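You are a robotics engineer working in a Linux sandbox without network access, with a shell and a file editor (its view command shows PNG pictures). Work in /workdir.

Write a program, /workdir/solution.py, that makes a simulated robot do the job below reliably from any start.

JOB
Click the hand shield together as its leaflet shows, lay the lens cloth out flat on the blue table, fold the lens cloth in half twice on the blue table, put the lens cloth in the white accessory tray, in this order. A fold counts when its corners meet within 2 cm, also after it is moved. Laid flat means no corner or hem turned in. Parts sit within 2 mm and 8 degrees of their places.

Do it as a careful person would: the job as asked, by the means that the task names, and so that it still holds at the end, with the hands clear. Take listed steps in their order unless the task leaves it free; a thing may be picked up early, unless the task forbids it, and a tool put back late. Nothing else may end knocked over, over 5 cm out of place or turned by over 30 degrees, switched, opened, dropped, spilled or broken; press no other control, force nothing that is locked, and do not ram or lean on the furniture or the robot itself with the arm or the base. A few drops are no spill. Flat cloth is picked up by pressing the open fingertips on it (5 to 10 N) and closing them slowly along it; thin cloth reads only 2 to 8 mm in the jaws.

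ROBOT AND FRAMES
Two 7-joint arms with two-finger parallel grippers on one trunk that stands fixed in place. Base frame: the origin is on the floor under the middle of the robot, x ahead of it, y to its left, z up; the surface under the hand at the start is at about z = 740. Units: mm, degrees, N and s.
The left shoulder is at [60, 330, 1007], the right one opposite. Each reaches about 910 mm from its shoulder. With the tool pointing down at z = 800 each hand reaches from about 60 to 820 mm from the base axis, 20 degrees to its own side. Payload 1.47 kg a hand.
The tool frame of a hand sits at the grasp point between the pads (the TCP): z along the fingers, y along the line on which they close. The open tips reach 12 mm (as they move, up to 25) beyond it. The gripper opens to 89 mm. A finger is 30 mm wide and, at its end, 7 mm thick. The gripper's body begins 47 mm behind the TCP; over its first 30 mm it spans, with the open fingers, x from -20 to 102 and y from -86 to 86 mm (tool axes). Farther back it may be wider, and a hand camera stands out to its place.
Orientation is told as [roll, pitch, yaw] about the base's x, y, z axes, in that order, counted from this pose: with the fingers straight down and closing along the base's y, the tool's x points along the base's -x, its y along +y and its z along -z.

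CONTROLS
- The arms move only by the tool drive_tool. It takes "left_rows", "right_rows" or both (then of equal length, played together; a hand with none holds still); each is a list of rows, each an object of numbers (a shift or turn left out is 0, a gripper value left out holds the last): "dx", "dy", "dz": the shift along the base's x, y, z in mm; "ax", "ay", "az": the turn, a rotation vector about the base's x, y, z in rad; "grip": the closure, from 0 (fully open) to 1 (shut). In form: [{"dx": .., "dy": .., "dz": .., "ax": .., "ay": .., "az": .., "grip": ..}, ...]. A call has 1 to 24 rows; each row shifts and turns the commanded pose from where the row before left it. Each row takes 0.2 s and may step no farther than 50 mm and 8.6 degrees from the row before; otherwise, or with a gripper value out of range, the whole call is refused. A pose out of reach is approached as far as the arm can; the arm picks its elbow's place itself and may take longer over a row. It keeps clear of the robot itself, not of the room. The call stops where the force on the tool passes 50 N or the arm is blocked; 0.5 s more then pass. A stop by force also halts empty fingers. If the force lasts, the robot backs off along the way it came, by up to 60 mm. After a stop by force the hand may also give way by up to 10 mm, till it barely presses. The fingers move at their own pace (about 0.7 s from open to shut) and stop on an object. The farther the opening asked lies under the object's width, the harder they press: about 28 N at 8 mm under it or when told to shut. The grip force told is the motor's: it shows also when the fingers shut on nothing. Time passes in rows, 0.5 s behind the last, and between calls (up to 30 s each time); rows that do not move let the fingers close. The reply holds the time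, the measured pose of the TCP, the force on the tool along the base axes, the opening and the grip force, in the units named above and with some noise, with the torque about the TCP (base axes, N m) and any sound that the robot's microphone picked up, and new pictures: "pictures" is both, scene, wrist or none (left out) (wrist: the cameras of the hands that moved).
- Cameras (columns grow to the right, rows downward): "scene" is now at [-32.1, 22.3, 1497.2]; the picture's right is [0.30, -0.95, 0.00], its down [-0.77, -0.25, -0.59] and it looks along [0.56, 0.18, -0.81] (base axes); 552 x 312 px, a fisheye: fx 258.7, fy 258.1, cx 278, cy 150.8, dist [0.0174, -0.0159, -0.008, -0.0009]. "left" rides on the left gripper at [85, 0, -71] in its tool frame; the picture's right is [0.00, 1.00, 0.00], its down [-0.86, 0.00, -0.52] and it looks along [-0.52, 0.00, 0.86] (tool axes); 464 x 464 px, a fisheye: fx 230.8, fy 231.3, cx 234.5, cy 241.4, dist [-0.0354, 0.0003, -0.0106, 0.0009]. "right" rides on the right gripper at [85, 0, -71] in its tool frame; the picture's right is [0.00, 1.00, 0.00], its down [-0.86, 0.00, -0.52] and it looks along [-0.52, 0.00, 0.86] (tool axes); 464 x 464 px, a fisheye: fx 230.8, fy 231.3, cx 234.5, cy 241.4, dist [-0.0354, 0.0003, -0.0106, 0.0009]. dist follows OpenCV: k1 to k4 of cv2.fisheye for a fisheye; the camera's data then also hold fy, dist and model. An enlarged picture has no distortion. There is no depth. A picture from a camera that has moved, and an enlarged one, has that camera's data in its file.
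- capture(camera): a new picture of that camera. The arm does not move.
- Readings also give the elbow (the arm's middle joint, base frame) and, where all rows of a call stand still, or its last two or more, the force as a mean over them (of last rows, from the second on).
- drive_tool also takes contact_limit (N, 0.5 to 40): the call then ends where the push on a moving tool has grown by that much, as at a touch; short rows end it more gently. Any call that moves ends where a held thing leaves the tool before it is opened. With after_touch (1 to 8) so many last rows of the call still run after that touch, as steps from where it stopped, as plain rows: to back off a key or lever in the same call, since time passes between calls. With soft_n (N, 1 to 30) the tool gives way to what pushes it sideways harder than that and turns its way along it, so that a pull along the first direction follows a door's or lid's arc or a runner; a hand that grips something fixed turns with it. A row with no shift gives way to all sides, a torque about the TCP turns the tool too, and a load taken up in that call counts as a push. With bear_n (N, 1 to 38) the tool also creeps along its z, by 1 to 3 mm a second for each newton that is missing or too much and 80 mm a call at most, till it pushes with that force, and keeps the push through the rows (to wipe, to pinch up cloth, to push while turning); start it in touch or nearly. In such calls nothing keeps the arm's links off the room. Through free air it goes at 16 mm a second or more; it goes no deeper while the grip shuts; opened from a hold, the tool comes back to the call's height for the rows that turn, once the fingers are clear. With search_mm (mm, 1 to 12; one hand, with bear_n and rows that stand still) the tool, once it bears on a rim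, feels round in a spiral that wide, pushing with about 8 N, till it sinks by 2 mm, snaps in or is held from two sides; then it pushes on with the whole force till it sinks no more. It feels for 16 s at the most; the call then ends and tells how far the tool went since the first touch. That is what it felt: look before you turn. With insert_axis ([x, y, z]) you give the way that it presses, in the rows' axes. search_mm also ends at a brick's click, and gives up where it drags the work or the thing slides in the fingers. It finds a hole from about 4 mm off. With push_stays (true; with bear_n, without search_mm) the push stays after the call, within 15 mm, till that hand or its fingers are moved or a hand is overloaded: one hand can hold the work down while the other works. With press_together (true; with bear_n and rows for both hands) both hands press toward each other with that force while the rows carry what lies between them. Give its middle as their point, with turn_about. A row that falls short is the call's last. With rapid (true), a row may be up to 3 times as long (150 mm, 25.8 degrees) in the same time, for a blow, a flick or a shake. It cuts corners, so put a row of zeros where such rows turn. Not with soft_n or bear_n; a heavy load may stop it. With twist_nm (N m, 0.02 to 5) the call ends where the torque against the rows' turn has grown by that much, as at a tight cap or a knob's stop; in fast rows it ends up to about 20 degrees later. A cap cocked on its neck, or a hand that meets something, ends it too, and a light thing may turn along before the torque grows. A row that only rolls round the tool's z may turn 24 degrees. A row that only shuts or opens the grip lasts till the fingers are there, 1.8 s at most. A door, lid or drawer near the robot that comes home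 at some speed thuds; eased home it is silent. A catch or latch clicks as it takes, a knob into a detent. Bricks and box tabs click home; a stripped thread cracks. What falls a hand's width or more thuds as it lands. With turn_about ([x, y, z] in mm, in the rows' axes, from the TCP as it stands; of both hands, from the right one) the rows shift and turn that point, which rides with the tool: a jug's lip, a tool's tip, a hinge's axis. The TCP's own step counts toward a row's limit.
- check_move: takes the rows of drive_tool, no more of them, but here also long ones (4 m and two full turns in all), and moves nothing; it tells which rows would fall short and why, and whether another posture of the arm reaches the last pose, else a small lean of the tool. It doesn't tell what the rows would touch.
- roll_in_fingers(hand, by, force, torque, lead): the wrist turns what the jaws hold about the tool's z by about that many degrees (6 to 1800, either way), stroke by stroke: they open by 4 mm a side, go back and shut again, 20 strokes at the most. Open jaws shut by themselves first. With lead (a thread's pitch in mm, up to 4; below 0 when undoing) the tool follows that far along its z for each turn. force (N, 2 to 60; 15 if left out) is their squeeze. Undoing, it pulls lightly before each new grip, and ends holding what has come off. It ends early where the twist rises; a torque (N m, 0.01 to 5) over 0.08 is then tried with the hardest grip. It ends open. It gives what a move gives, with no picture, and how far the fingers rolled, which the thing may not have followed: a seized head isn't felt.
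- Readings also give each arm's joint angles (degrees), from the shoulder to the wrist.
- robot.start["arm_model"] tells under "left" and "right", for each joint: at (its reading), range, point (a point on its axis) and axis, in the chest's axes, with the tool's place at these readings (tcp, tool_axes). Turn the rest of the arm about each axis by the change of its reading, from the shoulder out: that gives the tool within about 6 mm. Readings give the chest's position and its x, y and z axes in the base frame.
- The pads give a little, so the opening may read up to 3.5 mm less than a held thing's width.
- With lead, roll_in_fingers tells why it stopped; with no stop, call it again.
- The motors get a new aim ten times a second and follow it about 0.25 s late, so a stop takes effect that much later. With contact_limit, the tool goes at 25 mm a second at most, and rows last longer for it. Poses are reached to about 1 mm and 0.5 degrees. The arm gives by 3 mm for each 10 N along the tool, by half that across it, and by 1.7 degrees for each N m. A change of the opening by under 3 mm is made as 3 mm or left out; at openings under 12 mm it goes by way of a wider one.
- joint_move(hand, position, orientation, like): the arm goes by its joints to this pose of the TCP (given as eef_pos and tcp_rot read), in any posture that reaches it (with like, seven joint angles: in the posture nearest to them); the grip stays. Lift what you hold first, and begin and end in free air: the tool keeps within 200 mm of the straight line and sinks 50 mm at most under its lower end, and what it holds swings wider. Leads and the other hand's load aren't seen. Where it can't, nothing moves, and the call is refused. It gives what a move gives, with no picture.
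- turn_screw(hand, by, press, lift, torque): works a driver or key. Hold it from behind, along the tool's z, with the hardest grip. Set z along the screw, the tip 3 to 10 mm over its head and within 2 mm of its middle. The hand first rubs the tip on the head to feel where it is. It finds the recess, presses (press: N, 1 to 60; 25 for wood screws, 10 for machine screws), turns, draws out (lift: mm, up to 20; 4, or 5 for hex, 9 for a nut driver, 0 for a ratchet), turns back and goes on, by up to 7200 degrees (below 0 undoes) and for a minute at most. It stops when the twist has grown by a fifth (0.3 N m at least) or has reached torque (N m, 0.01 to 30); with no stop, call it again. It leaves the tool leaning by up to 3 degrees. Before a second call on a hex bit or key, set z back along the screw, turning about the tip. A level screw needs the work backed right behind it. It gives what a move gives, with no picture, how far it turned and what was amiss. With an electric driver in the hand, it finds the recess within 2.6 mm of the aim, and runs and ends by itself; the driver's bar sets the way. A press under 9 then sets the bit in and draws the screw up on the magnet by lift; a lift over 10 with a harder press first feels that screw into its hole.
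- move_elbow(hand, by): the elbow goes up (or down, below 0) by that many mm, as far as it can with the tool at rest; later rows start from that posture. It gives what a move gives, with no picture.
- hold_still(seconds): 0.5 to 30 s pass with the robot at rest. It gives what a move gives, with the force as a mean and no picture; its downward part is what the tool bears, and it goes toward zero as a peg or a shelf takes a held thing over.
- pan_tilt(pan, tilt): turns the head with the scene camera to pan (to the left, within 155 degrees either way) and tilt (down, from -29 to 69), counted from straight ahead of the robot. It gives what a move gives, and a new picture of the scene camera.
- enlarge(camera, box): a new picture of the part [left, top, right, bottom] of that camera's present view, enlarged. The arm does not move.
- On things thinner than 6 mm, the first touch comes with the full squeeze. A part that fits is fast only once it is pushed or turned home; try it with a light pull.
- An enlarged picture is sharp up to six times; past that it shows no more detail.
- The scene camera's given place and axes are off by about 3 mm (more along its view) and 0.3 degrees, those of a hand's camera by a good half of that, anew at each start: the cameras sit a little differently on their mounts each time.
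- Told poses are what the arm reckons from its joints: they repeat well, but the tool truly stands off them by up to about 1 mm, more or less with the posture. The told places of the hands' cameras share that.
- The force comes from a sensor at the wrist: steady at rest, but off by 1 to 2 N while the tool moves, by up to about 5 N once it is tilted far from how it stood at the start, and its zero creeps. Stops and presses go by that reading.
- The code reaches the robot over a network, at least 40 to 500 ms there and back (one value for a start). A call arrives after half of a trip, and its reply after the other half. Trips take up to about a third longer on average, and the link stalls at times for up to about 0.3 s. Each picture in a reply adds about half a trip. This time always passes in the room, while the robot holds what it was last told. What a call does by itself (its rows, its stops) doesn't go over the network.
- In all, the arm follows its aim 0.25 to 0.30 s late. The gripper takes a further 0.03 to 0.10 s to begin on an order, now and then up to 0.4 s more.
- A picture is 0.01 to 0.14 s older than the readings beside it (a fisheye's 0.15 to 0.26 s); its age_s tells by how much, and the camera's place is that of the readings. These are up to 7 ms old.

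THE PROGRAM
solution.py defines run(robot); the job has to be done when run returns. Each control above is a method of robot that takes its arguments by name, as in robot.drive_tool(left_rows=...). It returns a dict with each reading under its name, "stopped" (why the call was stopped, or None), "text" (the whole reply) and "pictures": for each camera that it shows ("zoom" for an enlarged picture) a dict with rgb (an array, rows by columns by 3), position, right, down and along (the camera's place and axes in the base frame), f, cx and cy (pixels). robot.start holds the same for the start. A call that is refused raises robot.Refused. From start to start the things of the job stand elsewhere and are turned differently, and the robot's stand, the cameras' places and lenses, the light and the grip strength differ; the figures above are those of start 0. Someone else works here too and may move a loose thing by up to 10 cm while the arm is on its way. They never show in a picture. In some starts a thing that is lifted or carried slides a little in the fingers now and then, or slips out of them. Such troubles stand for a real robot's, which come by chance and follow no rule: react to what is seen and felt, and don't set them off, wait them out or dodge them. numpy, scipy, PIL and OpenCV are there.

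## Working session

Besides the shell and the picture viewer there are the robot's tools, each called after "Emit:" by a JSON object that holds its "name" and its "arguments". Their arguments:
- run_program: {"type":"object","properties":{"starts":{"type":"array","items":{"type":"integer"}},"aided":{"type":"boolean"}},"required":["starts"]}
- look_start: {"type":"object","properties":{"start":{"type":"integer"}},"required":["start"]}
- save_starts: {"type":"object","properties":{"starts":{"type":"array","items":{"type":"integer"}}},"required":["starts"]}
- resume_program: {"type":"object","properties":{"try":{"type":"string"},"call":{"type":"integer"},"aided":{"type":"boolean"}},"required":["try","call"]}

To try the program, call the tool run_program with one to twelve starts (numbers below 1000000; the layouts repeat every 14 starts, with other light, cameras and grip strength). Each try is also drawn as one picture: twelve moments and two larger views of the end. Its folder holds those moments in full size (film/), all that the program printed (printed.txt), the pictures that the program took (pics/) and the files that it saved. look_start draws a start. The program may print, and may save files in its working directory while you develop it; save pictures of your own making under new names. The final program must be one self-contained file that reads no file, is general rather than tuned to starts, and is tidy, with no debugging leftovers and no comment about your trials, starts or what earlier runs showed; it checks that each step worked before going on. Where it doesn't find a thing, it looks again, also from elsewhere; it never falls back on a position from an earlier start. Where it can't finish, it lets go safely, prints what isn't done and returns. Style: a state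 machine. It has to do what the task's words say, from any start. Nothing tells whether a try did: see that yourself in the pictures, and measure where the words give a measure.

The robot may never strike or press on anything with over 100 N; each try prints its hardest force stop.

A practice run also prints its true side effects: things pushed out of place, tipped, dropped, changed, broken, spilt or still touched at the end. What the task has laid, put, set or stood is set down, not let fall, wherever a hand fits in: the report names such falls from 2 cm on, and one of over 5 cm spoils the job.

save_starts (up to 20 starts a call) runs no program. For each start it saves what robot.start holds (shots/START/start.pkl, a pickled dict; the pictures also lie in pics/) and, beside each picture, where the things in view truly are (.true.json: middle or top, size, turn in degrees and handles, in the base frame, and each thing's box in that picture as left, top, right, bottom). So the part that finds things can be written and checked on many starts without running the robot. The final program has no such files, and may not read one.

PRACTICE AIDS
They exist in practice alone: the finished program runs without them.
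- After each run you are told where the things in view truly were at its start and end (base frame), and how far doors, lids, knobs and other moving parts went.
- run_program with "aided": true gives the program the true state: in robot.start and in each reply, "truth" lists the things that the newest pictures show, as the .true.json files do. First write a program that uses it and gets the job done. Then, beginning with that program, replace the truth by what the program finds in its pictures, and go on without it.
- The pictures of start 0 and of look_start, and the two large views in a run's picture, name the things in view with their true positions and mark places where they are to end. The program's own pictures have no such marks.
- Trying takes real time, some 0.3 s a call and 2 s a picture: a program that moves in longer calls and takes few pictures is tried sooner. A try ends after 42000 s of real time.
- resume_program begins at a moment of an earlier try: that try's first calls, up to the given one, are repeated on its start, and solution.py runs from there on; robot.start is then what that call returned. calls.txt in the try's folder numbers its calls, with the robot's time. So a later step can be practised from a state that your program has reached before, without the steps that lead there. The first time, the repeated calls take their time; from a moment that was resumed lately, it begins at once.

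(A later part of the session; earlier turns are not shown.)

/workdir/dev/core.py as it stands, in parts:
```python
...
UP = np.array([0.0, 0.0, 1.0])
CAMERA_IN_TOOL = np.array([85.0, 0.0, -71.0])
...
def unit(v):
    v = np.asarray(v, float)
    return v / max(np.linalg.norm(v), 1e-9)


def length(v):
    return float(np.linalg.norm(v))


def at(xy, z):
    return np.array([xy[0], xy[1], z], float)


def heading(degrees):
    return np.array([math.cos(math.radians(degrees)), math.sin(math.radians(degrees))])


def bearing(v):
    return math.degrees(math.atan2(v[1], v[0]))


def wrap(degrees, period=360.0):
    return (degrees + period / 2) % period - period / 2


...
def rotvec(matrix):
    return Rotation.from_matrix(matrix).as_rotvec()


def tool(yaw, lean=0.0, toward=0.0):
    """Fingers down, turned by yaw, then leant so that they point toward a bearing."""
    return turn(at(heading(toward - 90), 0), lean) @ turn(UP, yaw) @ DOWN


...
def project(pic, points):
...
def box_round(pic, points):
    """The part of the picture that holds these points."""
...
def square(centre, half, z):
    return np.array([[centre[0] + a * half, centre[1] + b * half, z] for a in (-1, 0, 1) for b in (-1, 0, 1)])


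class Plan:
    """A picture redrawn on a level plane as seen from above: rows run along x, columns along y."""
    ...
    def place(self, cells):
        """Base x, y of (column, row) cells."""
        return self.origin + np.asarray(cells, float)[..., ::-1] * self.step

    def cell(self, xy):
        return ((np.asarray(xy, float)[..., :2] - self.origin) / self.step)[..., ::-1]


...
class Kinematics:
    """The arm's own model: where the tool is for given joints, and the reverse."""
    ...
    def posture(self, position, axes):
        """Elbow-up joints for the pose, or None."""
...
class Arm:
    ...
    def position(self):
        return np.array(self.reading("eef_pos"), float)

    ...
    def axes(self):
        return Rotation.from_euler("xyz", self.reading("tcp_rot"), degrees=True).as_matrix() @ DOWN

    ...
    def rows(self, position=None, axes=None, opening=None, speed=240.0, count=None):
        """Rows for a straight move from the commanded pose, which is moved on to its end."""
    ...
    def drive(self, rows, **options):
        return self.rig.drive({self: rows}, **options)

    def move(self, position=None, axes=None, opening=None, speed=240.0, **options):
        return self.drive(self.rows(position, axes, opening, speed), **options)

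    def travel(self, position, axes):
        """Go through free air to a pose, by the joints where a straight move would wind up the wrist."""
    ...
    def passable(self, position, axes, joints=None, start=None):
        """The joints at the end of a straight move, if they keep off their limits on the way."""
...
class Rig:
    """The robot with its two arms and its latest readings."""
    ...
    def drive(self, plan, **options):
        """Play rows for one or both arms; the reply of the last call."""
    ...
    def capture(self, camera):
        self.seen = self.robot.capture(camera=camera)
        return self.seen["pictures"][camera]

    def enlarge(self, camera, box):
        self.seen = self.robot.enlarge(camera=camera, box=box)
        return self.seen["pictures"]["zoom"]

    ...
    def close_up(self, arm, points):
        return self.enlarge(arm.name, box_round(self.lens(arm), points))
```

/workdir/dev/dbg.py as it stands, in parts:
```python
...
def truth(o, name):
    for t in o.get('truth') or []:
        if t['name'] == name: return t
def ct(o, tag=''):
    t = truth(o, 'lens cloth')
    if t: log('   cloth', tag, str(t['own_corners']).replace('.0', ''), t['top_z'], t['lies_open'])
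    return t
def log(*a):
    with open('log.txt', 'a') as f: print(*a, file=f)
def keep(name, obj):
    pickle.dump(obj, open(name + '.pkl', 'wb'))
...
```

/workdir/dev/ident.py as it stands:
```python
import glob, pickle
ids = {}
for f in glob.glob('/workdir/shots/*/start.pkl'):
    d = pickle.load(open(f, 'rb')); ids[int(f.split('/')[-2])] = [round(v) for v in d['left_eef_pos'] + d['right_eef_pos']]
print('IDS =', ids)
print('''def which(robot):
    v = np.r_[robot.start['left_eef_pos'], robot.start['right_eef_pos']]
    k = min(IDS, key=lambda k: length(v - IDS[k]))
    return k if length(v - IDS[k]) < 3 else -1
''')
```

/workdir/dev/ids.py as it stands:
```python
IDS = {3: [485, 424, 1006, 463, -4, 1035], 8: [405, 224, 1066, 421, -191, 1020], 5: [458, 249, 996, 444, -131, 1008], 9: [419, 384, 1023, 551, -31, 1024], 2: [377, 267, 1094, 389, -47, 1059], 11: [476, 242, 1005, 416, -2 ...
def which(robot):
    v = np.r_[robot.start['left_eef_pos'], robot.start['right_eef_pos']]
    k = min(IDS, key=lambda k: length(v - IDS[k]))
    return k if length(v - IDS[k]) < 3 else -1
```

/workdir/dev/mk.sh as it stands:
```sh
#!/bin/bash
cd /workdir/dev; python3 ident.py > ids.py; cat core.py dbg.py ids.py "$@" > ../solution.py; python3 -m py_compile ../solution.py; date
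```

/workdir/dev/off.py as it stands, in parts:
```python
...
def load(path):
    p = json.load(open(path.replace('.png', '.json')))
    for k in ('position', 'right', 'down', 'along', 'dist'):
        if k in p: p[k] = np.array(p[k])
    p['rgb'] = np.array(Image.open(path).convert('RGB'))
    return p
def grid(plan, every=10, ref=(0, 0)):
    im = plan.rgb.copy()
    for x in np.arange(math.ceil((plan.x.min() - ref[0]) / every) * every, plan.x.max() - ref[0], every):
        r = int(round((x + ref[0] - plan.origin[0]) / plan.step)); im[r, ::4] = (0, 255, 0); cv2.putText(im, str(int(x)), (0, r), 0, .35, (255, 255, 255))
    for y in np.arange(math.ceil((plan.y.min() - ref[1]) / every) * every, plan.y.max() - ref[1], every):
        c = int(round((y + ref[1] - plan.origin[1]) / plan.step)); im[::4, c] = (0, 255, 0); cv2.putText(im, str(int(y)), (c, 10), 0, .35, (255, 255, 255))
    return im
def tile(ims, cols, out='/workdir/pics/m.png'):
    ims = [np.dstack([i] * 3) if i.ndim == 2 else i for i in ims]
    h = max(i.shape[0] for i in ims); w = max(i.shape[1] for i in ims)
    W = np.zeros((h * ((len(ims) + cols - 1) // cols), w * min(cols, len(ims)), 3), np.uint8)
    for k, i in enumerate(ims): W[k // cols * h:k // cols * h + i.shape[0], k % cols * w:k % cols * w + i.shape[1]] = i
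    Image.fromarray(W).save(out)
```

View /workdir/pics/m.png

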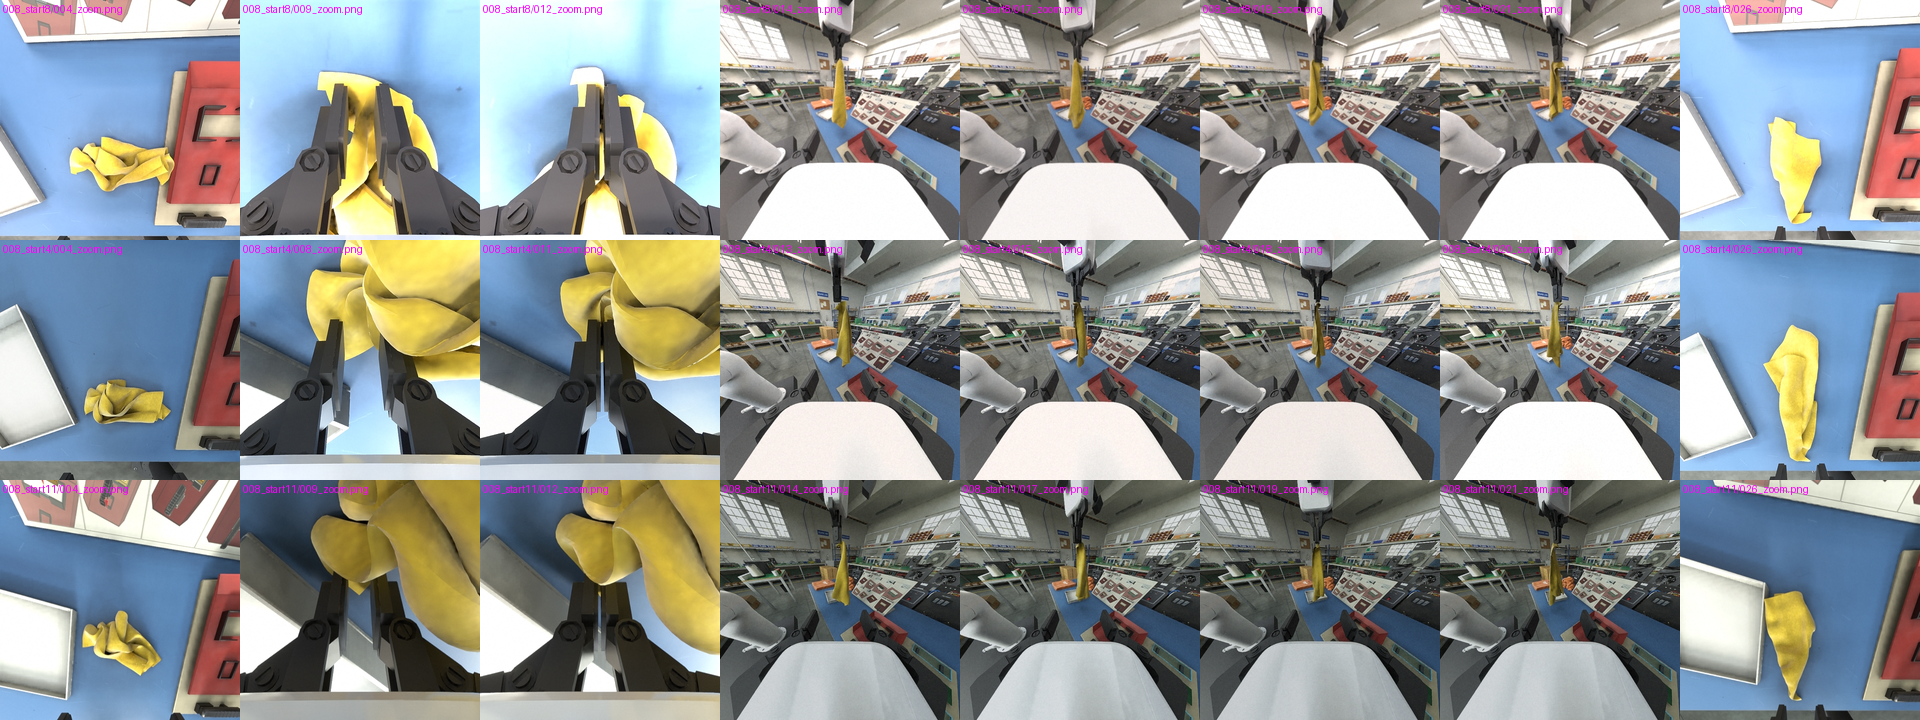

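View /workdir/pics/m2.png

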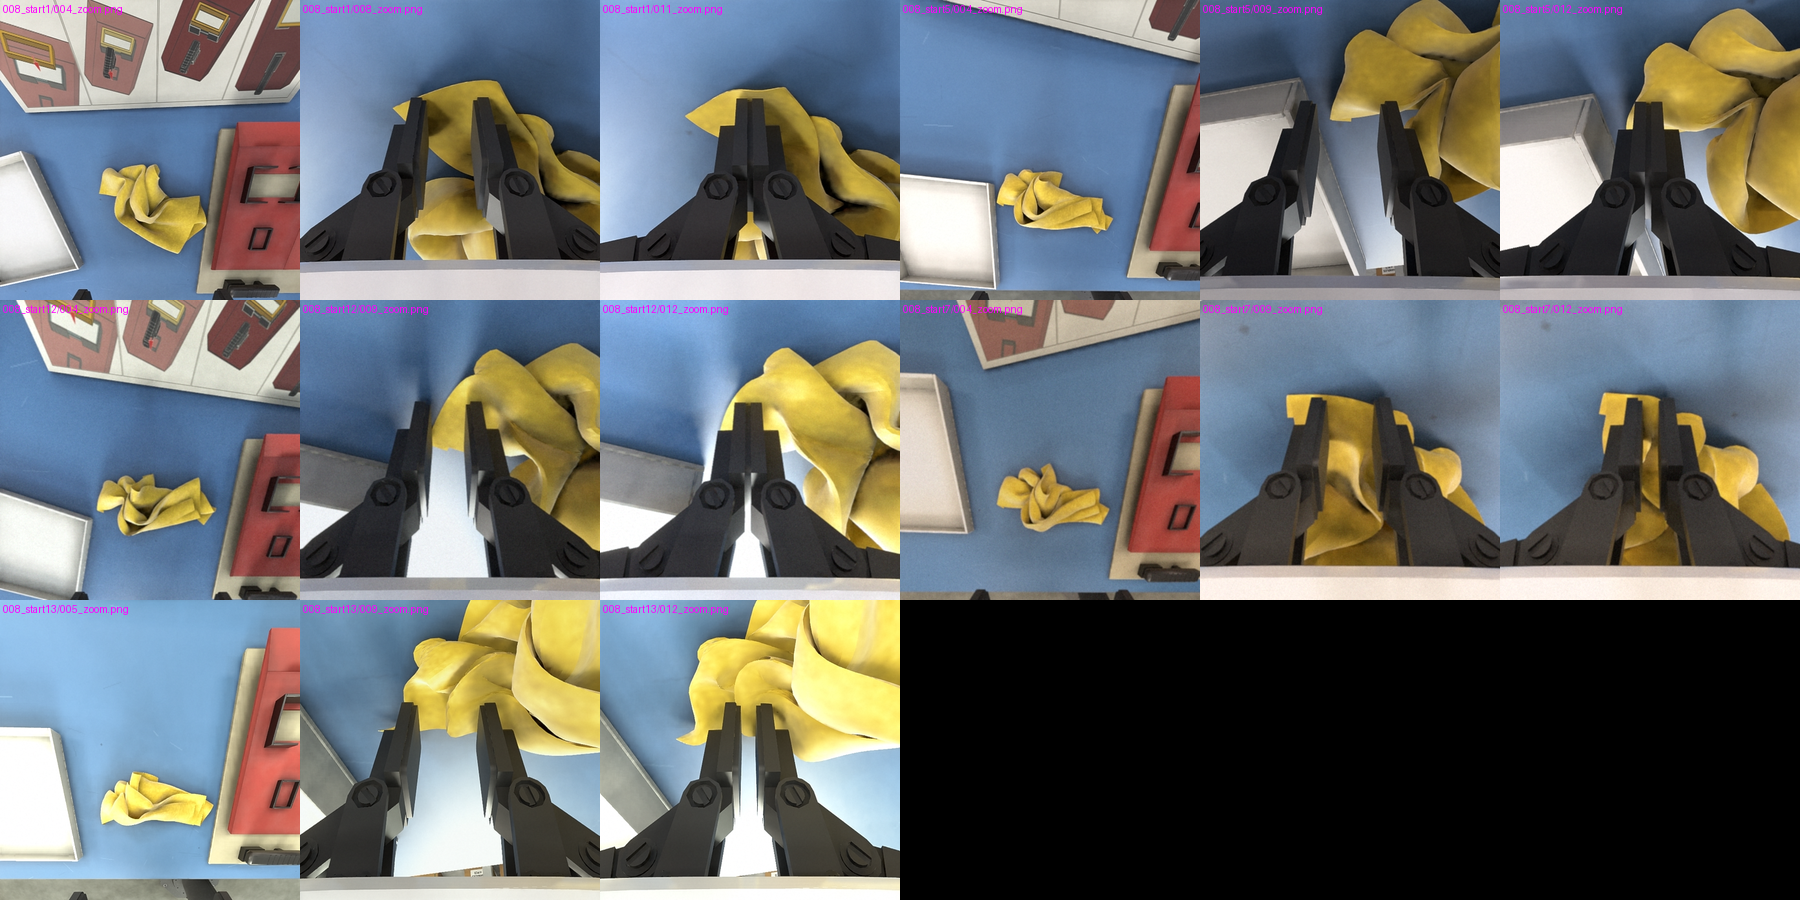

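```bash
cd /workdir; cat > dev/lg.sh <<'EOF'
#!/bin/bash
# compact log
sed 's/left joints allow.*\]//; s/right joints allow.*\]//; s/ J\[[-0-9,]*\]//g; s/ T\[[-0-9.,]*\]//g; s/stopped in row.*as much/STOP/' "$1" | cut -c1-${2:-190}
EOF
chmod +x dev/lg.sh; for s in 7 12 13 8 4 11; do echo == $s; dev/lg.sh runs/008_start$s/log.txt | sed 's/ r \[.*//' | grep -E '^t' | sed -n '3,7p'; done; cat runs/008_start12/calls.txt | tr '\n' ';'; python3 - <<'EOF'
import sys; sys.path.insert(0,'dev')
from off import *
ims=[]
for s in (8,4,11):
    for k in range(4):
        p,t,_,_=pickle.load(open(f'runs/008_start{s}/hang{k}.pkl','rb'))
        u=project(p,[500,290,980]).astype(int); c=p['rgb'][max(0,u[1]-90):u[1]+70,u[0]-30:u[0]+30]
        ims.append(cv2.resize(c,None,fx=2.6,fy=2.6,interpolation=cv2.INTER_CUBIC))
tile(ims,12)
ims=[]
for s in (8,4,11):
    p,t=pickle.load(open(f'runs/008_start{s}/over_1.pkl','rb')); pl=Plan(p,(540,320),(170,90),745,.6); im=pl.rgb.copy()
    for i,c in enumerate(t['own_corners']): cv2.putText(im,str(i),tuple(int(v) for v in pl.cell(c)),0,.5,(255,0,0)); cv2.circle(im,tuple(int(v) for v in pl.cell(c)),2,(255,0,0),-1)
    ims.append(im)
tile(ims,3,'pics/m2.png')
EOF
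```

```text
== 7
t12.0 l [588.1,352.6,850.2] [0.0,-0.2,-107.8] F[-0.2,-0.1,-0.5] w88.9/0.1  
t13.6 l [587.9,352.2,772.8] [-0.2,-0.2,-107.9] F[-0.1,0.0,0.0] w21.6/0.1  
t15.0 l [589.1,352.4,767.7] [0.0,-0.1,-107.9] F[0.1,0.2,1.2] w21.6/0.1 STOP 
t27.3 l [588.5,351.6,768.5] [0.0,0.0,-107.9] F[-0.1,0.2,2.3] w7.3/4.6  
t28.8 l [588.4,351.5,890.7] [0.1,0.0,-107.9] F[-0.2,0.1,0.1] w0.0/16.5 stopped in row 3 (left hand): the held thing left the tool; the comman 
== 12
t12.5 l [636.7,428.1,849.7] [0.0,0.0,-178.5] F[-0.1,-0.1,0.0] w88.7/0.0  
t13.9 l [637.7,427.9,772.0] [0.0,-0.1,-178.4] F[0.3,-0.1,0.3] w15.5/0.1  
t15.6 l [637.8,428.0,767.0] [0.0,-0.1,-178.4] F[0.0,-0.1,1.1] w15.5/0.1 STOP 
t33.2 l [636.6,428.6,767.1] [0.1,-0.1,-178.4] F[-0.1,-0.2,0.1] w0.0/22.2  
t38.1 l [499.6,290.7,1198.1] [0.0,-0.1,-178.4] F[-0.3,-0.1,0.0] w0.0/22.5  
== 13
t12.1 l [518.7,391.2,850.1] [0.0,0.0,163.8] F[0.0,-0.1,0.1] w88.8/0.1  
t13.3 l [519.6,390.8,772.7] [-0.1,0.1,163.8] F[0.0,-0.2,1.1] w28.0/0.6  
t14.6 l [519.9,391.1,769.6] [-0.1,0.2,163.8] F[0.0,-0.2,2.2] w28.0/0.3 STOP 
t22.5 l [520.4,391.0,768.4] [0.2,0.6,163.6] F[-1.1,-1.2,8.3] w6.8/3.8  
t24.0 l [515.9,391.1,874.5] [-0.1,-0.1,163.7] F[0.0,-0.4,-0.4] w0.0/18.3 stopped in row 3 (left hand): the held thing left the tool; the comman 
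== 8
t12.2 l [570.0,382.1,850.4] [0.3,0.0,-90.7] F[0.6,-0.6,0.0] w88.7/0.1  
t13.3 l [569.0,382.6,771.5] [0.1,0.1,-90.7] F[0.0,-0.3,-0.1] w15.6/0.1  
t14.7 l [570.0,382.6,768.0] [0.1,0.1,-90.7] F[0.1,0.1,1.2] w15.6/0.0 STOP 
t21.7 l [569.6,382.3,768.3] [0.3,0.2,-90.7] F[0.7,0.3,3.1] w2.5/2.6  
t24.7 l [498.4,290.3,1199.7] [0.3,0.1,-90.7] F[0.1,-0.1,-0.1] w2.5/2.9  
== 4
t9.6 l [518.1,409.3,849.6] [0.0,-0.2,146.6] F[-0.4,0.4,-0.3] w88.8/0.0  
t10.6 l [518.3,409.2,772.3] [0.1,-0.2,146.5] F[0.6,-0.6,2.1] w21.6/0.1  
t11.8 l [518.0,409.1,768.0] [0.1,0.0,146.5] F[0.1,0.0,2.1] w21.6/0.0 STOP 
t23.5 l [517.9,409.0,768.3] [0.2,0.0,146.5] F[0.1,0.2,0.7] w1.6/28.4  
t26.3 l [500.6,289.9,1199.5] [0.2,-0.1,146.5] F[0.2,-0.2,0.3] w1.6/27.5  
== 11
t10.0 l [611.0,374.5,849.5] [0.0,0.2,130.4] F[0.1,-0.2,-0.2] w89.0/0.0  
t11.6 l [610.2,374.7,772.4] [0.0,0.1,130.4] F[0.0,-0.1,0.2] w13.4/0.0  
t12.9 l [610.3,374.4,765.6] [0.0,0.1,130.4] F[-0.4,0.2,0.5] w13.4/0.0 STOP 
t20.2 l [612.7,374.9,764.9] [-0.1,0.3,130.5] F[0.0,-0.2,7.3] w1.6/28.4  
t23.2 l [497.9,289.7,1195.6] [0.2,0.0,130.7] F[0.2,-0.2,-0.1] w1.6/28.4  
1 4.4 s drive_tool;2 9.8 s drive_tool;3 10.4 s enlarge;4 12.5 s drive_tool;5 13.9 s drive_tool;6 15.6 s drive_tool;7 16.1 s enlarge;8 33.2 s drive_tool;9 33.7 s enlarge;10 38.1 s drive_tool;11 38.5 s capture;
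```

View /workdir/pics/m.png

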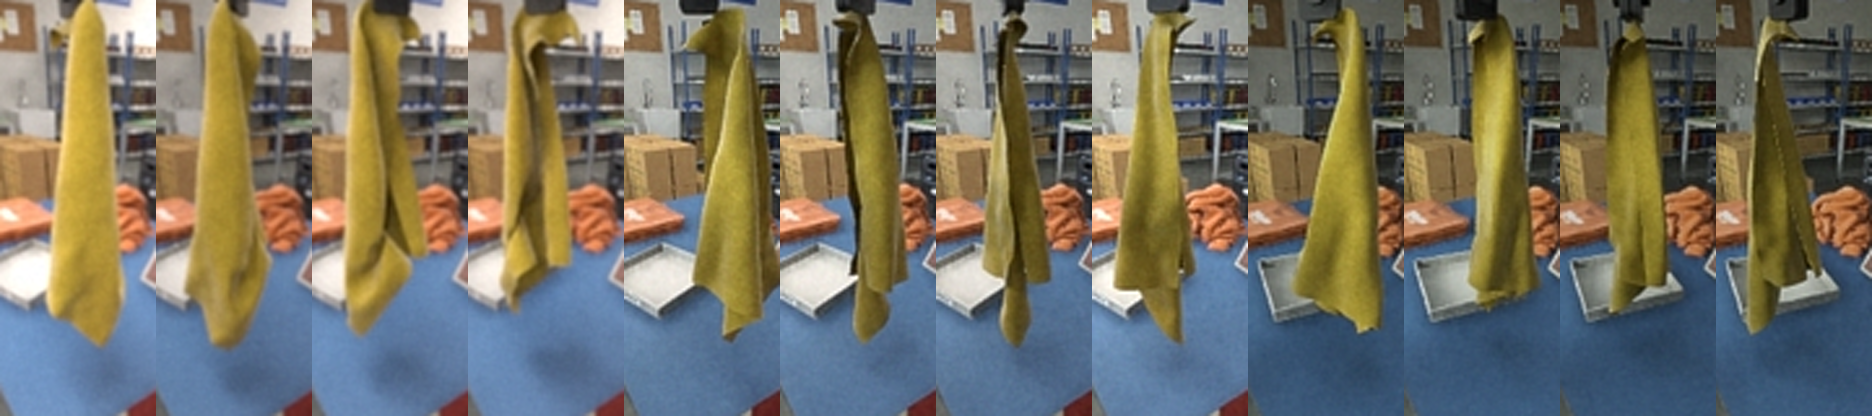

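View /workdir/pics/m2.png

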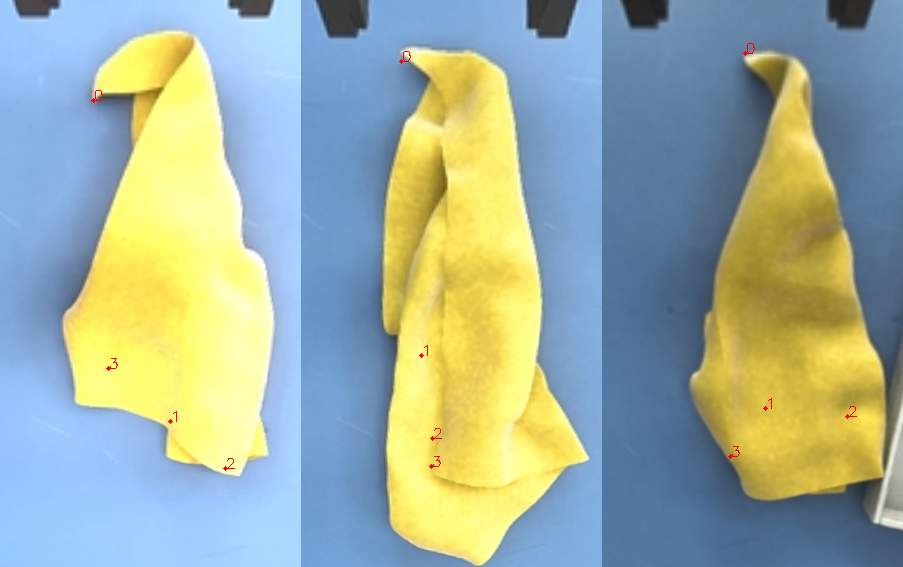

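```bash
cd /workdir
python3 - <<'EOF'
import sys; sys.path.insert(0,'dev')
from off import *
def yellow(rgb):
    c = cv2.GaussianBlur(rgb, (3, 3), 0).astype(float)
    return (np.minimum(c[..., 0], c[..., 1] * 1.25) - c[..., 2] > 0.2 * c.max(2)) & (c[..., 1] > 0.68 * c[..., 0]) & (c[..., 0] > 40)
for s in (8,4,11):
    p,t=pickle.load(open(f'runs/008_start{s}/over_1.pkl','rb')); pl=Plan(p,(540,320),(170,90),752,1); a=yellow(pl.rgb).sum(); print(a,t['lies_open'],(a/t['lies_open'])**.5)
ims=[]
for i in (1,4,5,11,7,2,6,10,12):
    d=pickle.load(open(f'shots/{i}/start.pkl','rb')); T=json.load(open(f'shots/{i}/pics/000_scene.true.json'))['things']
    B=[t for t in T if 'board' in t['name']][0]['centre']
    pl=Plan(d['pictures']['scene'],(B[0]+130,B[1]+520),(350,580),750,2); ims.append(grid(pl,100,(B[0]-200,B[1]+192.5)))
tile(ims,3)
EOF
```

```text
19773 0.24 287.03222815565505
23926 0.29 287.2341349419704
18376 0.22 289.01085226557274
```

View /workdir/pics/m.png

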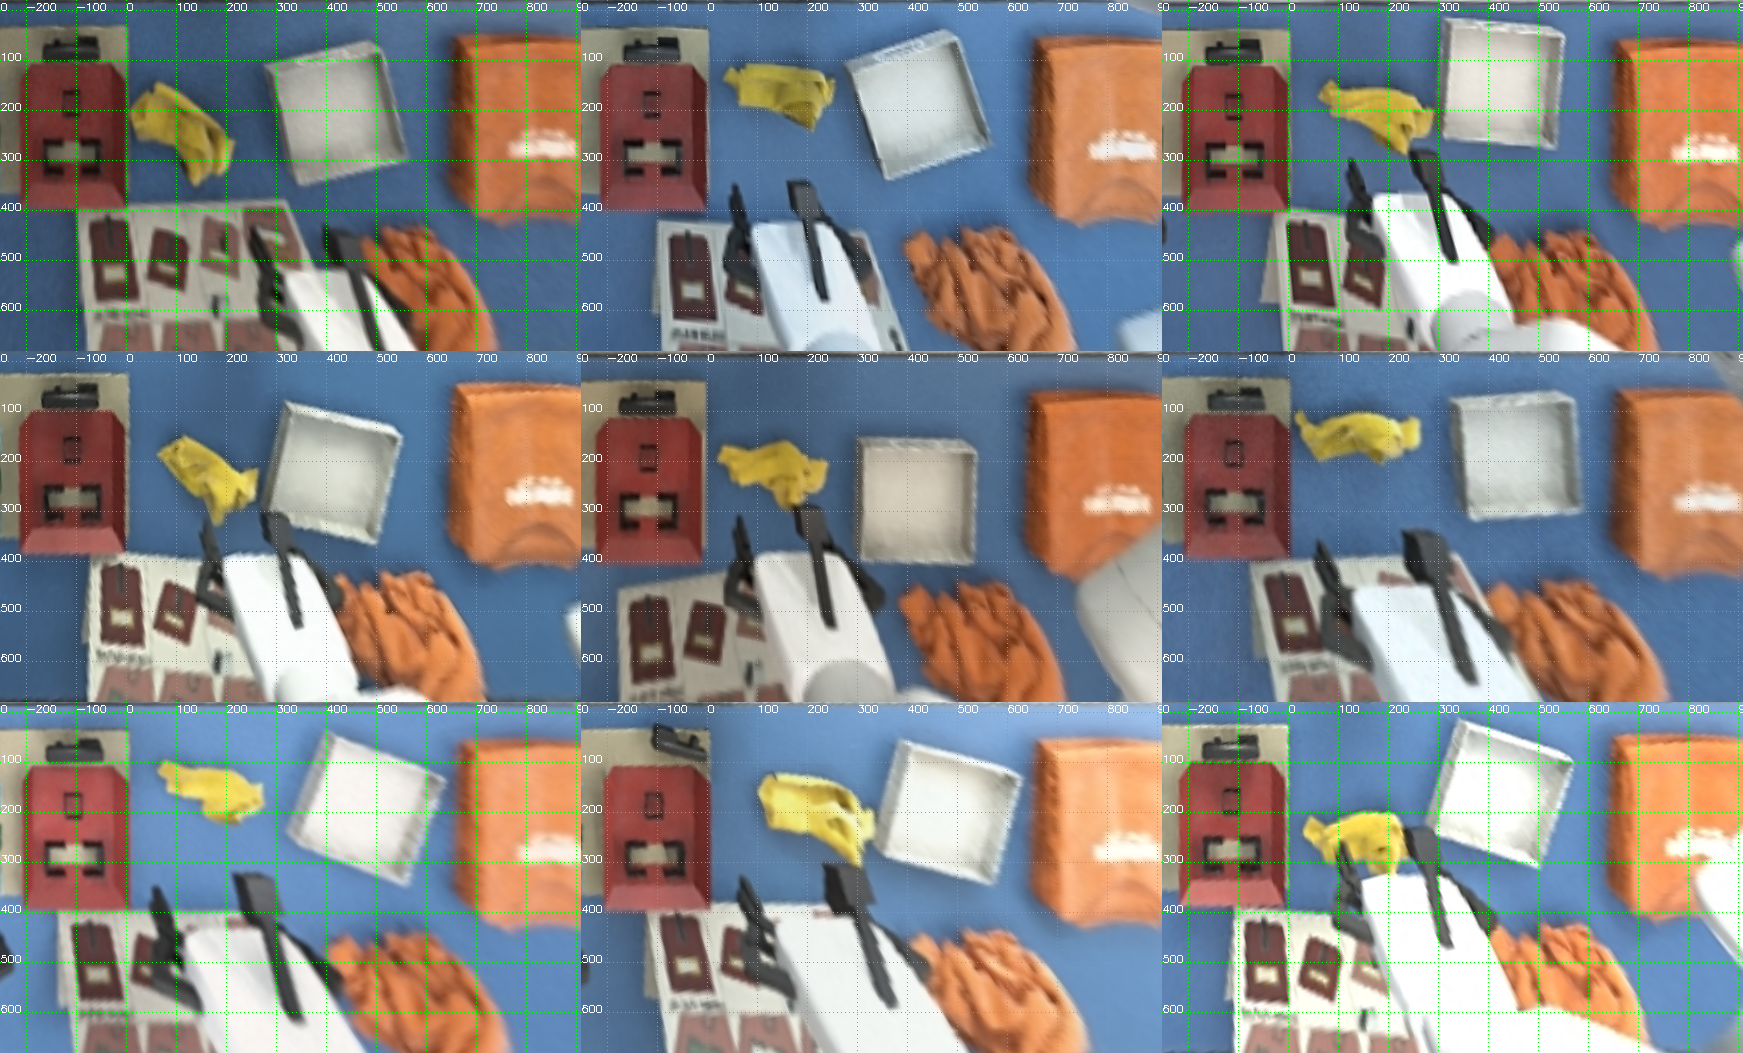

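```bash
cd /workdir/dev; cat > cl.py <<'EOF'
TABLE = 740.0
TIP = 25.0
CLOTH = 295.0

def yellow(rgb):
    c = cv2.GaussianBlur(rgb, (3, 3), 0).astype(float)
    r, g, b = c[..., 0], c[..., 1], c[..., 2]
    return (g - b > 0.16 * g + 4) & (g > 0.7 * r) & (r > 0.95 * g) & ((g - b > 0.36 * g) | (r > 245))

def cloth_mask(plan, zone=None):
    m = yellow(plan.rgb) & plan.seen
    m = ndimage.binary_opening(ndimage.binary_fill_holes(m))
    lab, n = ndimage.label(m)
    if not n: return m
    return lab == 1 + np.argmax(ndimage.sum(m, lab, range(1, n + 1)))

def outline(plan, mask):
    c = max(cv2.findContours(mask.astype(np.uint8), cv2.RETR_EXTERNAL, cv2.CHAIN_APPROX_NONE)[0], key=len)
    return plan.place(c[:, 0])

def azimuth(arm, p): return bearing(np.asarray(p[:2]) - arm.model.shoulder[:2])

def needed_lean(arm, tip, toward=None, reach=618.0):
    toward = azimuth(arm, tip) if toward is None else toward
    for lean in range(0, 76):
        z = tool(0, lean, toward)[:, 2]
        d = np.asarray(tip) - 272 * z - arm.model.shoulder
        out = d - z * (d @ z)
        if length(d - 76 * unit(out)) <= reach: return float(lean)
    return None

def reaching(arm, tip, yaw, least=0.0):
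    lean = needed_lean(arm, tip)
    R = tool(yaw, max(least, 75.0 if lean is None else lean), azimuth(arm, tip))
    return np.asarray(tip, float) - TIP * R[:, 2], R

def tip_of(arm): return arm.aim + TIP * arm.aim_axes[:, 2]

def follow(rig, paths, speed=220.0, **options):
    """paths: arm -> list of (tip, yaw)"""
    plan = {a: [] for a in paths}
    last = {a: (tip_of(a), a.yaw) for a in paths}
    for k in range(len(next(iter(paths.values())))):
        n = max(max(math.ceil(length(np.asarray(p[k][0]) - last[a][0]) / (0.2 * speed)), math.ceil(abs(p[k][1] - last[a][1]) / 7), 1) for a, p in paths.items())
        for s in np.arange(1, n + 1) / n:
            poses = {a: reaching(a, last[a][0] + s * (np.asarray(p[k][0]) - last[a][0]), last[a][1] + s * (p[k][1] - last[a][1])) for a, p in paths.items()}
            c = max(max(math.ceil(length(P - a.aim) / 49.5), math.ceil(length(rotvec(R @ a.aim_axes.T)) / 0.148), 1) for a, (P, R) in poses.items())
            for a, (P, R) in poses.items(): plan[a] += a.rows(P, R, count=c)
        for a, p in paths.items(): last[a] = (np.asarray(p[k][0], float), p[k][1]); a.yaw = p[k][1]
    return rig.drive(plan, **options)

def look_down(rig, arm, xy, h=330, half=190, tag=''):
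    az = azimuth(arm, xy)
    for lean in (6, 12, 20, 28, 36):
        R = tool(180 + az, lean, az)
        P = at(xy, TABLE + h) - R @ CAMERA_IN_TOOL + at(heading(az) * h * math.tan(math.radians(8 - lean)) * 0.7, 0)
        if needed_lean(arm, P + TIP * R[:, 2]) is not None and needed_lean(arm, P + TIP * R[:, 2]) <= lean: break
    arm.yaw = 180 + az
    arm.travel(P, R)
    pic = rig.close_up(arm, square(xy, half, TABLE)); t = ct(rig.seen, tag)
    keep('over_%s' % tag, (pic, t, xy))
    return Plan(pic, xy, half + 30, TABLE + 3, 1.0), t

def best_pinch(plan, mask, target, opening, yaws, cover=0.8):
    """The place and yaw nearest to target at which both fingertips stand on the cloth."""
    best = None
    for yaw in yaws:
        n = int(opening / 2 + 22); i, j = np.mgrid[-n:n + 1, -n:n + 1] * plan.step
        a, c = heading(yaw), heading(yaw + 90)
        u, v = i * a[0] + j * a[1], i * c[0] + j * c[1]
        ok = np.ones(mask.shape, bool)
        for side in (-1, 1):
            k = ((np.abs(u) <= 12) & (side * v >= opening / 2 - 1) & (side * v <= opening / 2 + 8)).astype(np.float32)
            ok &= cv2.filter2D(mask.astype(np.float32), -1, k / k.sum(), borderType=cv2.BORDER_CONSTANT) >= cover
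        d = np.where(ok & mask, np.hypot(plan.x - target[0], plan.y - target[1]), 1e9)
        q = np.unravel_index(np.argmin(d), d.shape)
        if best is None or d[q] < best[0]: best = d[q], np.array([plan.x[q], plan.y[q]]), yaw
    return best

def pinch(rig, arm, xy, yaw, opening=20, force=6, tag='', least=0):
    lean = max(least, needed_lean(arm, at(xy, TABLE + 30), yaw - 180, 628) or 0)
    R = tool(yaw, lean, yaw - 180)
    edge = 12 * min(1, lean / 8)
    P = at(xy, TABLE) - TIP * R[:, 2] + edge * R[:, 0]
    log('pinch', arm.name, np.round(xy), 'yaw', round(yaw), 'lean', lean)
    arm.yaw = yaw
    if arm.passable(P + 70 * UP, R): arm.drive(arm.rows(P + 70 * UP, R, opening) + arm.rows(P + 7 * UP))
    else:
        arm.travel(P + 100 * UP, R); arm.move(P + 7 * UP, R, opening)
    arm.move(P - 8 * UP, contact_limit=3)
    log('touch at', round(arm.position[2] - P[2], 1))
    arm.drive([{'grip': 1.0}, {}], bear_n=force)
    rig.enlarge(arm.name, [130, 200, 340, 380])
    return arm.opening

def move_tray(rig, centre, yaw, to, to_yaw):
    L = rig.left
    g = lambda c, a: np.asarray(c[:2]) - 107.5 * heading(a)
    R = tool(yaw + 90 + 180 * 0)
    L.travel(at(g(centre, yaw), 880), R)
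    L.drive(L.rows(at(g(centre, yaw), 778), opening=34) + L.rows(opening=0))
    L.drive(L.rows(at(g(to, to_yaw), 778), tool(to_yaw + 90), speed=120) + L.rows(opening=34) + L.rows(at(g(to, to_yaw), 860)))

def setup(rig):
    rig.capture('scene'); T = rig.seen
    B = truth(T, 'short kitting board')['centre']; x0, y0 = B[0] - 200, B[1] + 192.5
    t = truth(T, 'white accessory tray') or truth(rig.robot.start, 'white accessory tray'); c = t.get('top') or t['centre']
    rig.left.yaw = rig.right.yaw = 180
    move_tray(rig, c, wrap(t['yaw'], 90), [c[0], y0 + 512], 0)
    return x0, y0

def stretch(rig, low, high):
    """Move the left hand away from the right one till the cloth is taut."""
    L, R = rig.left, rig.right
    way = unit(tip_of(L) - tip_of(R))
    now = length(tip_of(L) - tip_of(R))
    r = L.move(L.aim + way * (high - now), speed=60, contact_limit=2.5)
    d = length(L.position + TIP * L.axes[:, 2] - R.position - TIP * R.axes[:, 2])
    log('stretched', round(d), bool(r['stopped']), L.opening, R.opening)
    return d
EOF
cat > e5.py <<'EOF'
def run(robot):
    rig = Rig(robot); k = which(robot); L, R = rig.left, rig.right
    x0, y0 = setup(rig)
    plan, t = look_down(rig, L, [x0 + 200, y0 + 150], tag='0')
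    mask = cloth_mask(plan); o = outline(plan, mask); m = o.mean(0)
    axis = np.linalg.svd(o - m, full_matrices=False)[2][0]; axis *= np.sign(axis[1])
    tip = o[np.argmax(o @ axis)]
    _, g, yaw = best_pinch(plan, mask, tip, 22, range(110, 290, 15), .9)
    if pinch(rig, L, g, yaw, 22) < .5: log('missed'); return
    yk = y0 + 75
    follow(rig, {L: [(at(g, 900), yaw), ([x0 + 20, yk, 1160], 180), ([x0 + 0, yk, 1140], 180)]})
    rig.capture('scene'); ct(rig.seen)
    follow(rig, {L: [([x0 + 100, yk + 10, 1040], 180), ([x0 + 290, yk + 80, 870], 180)]}, speed=160)
    plan, t = look_down(rig, R, [x0 + 70, yk], 250, 120, tag='1')
    mask = cloth_mask(plan); o = outline(plan, mask)
    hold = tip_of(L)[:2]; tail = o[np.argmax(np.linalg.norm(o - hold, axis=1))]
    ax = unit(tail - hold); lat = np.array([-ax[1], ax[0]]); lat *= -np.sign(lat[1])
    near = o[(tail - o) @ ax < 150]
    step = near[np.argmax((near - tail) @ lat + 0.2 * (near - tail) @ ax)]
    log('tail', tail, 'step', step)
    az = azimuth(R, step)
    _, g, yaw = best_pinch(plan, mask, step, 20, [180 + az + d for d in (-30, -15, 0, 15, 30)], .85)
    if pinch(rig, R, g, yaw, 20) < .5: log('missed'); return
    ry = 180 + az
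    follow(rig, {R: [(at(g, 850), yaw), ([x0 + 40, y0 + 40, 1060], ry)], L: [([x0 + 200, y0 + 180, 950], 180), ([x0 + 40, y0 + 250, 1060], 180)]})
    d = stretch(rig, 210, 420)
    pic = rig.capture('scene'); ct(rig.seen)
    keep('hang', (rig.enlarge('scene', box_round(pic, np.r_[square([x0 + 40, y0 + 190], 200, 1060), square([x0 + 40, y0 + 190], 150, 740)])), tip_of(R), tip_of(L)))
    H = float(np.clip(CLOTH ** 2 / (d + 30) - 10, 190, 280))
    yr = y0 + max(25, 190 - d / 2); yl = yr + d - 3
    pts = [(x0 + 5, TABLE + H + 15), (x0 + 45, TABLE + H - 15), (x0 + 45 + 1.08 * (H - 75), TABLE + 60)]
    follow(rig, {R: [([x, yr, z], ry) for x, z in pts], L: [([x, yl, z], 180) for x, z in pts]}, speed=160)
    rig.drive({a: a.rows(opening=30) + a.rows(a.aim + 70 * UP) for a in (L, R)})
    follow(rig, {R: [([x0, y0 - 150, 1000], ry)]})
    look_down(rig, L, [x0 + 170, y0 + 190], 350, 210, tag='2')
EOF
./mk.sh cl.py e5.py; python3 - <<'EOF'
from off import *
exec(open('cl.py').read())
ims=[]
for s in (1,5,8,12,4,7,11,13):
    p,t=pickle.load(open(f'../runs/008_start{s}/over_0.pkl','rb')); pl=Plan(p,t['centre'],170,745,1); m=cloth_mask(pl); im=pl.rgb.copy(); im[m&~ndimage.binary_erosion(m)]=(255,0,0); ims.append(im)
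tile(ims,4)
d=pickle.load(open('../shots/1/start.pkl','rb'))
class A: pass
a=A(); a.model=Kinematics(d['arm_model']['right'],np.array(d['chest position']),d['chest axes'])
for tip in ([350,350,770],[440,380,770],[560,350,800],[620,350,800],[640,350,1040],[360,360,1060]):
    P,R=reaching(a,tip,180+azimuth(a,tip)); q=a.model.posture(P,R); print(tip,needed_lean(a,tip),None if q is None else np.degrees(q).round())
EOF
```

```text
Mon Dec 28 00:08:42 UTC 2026
[350, 350, 770] 10.0 [67. 59.  0. 59.  0. 52. -0.]
[440, 380, 770] 27.0 [62. 62. -0. 60. -0. 30.  0.]
[560, 350, 800] 39.0 [54. 64. -0. 60. -0. 17.  0.]
[620, 350, 800] None [ 51.  86.  -0.  47.   0. -28.   0.]
[640, 350, 1040] 67.0 [50. 54. -0. 59. -0.  0.  0.]
[360, 360, 1060] 28.0 [66. 35.  0. 61. -0. 57. -0.]
```

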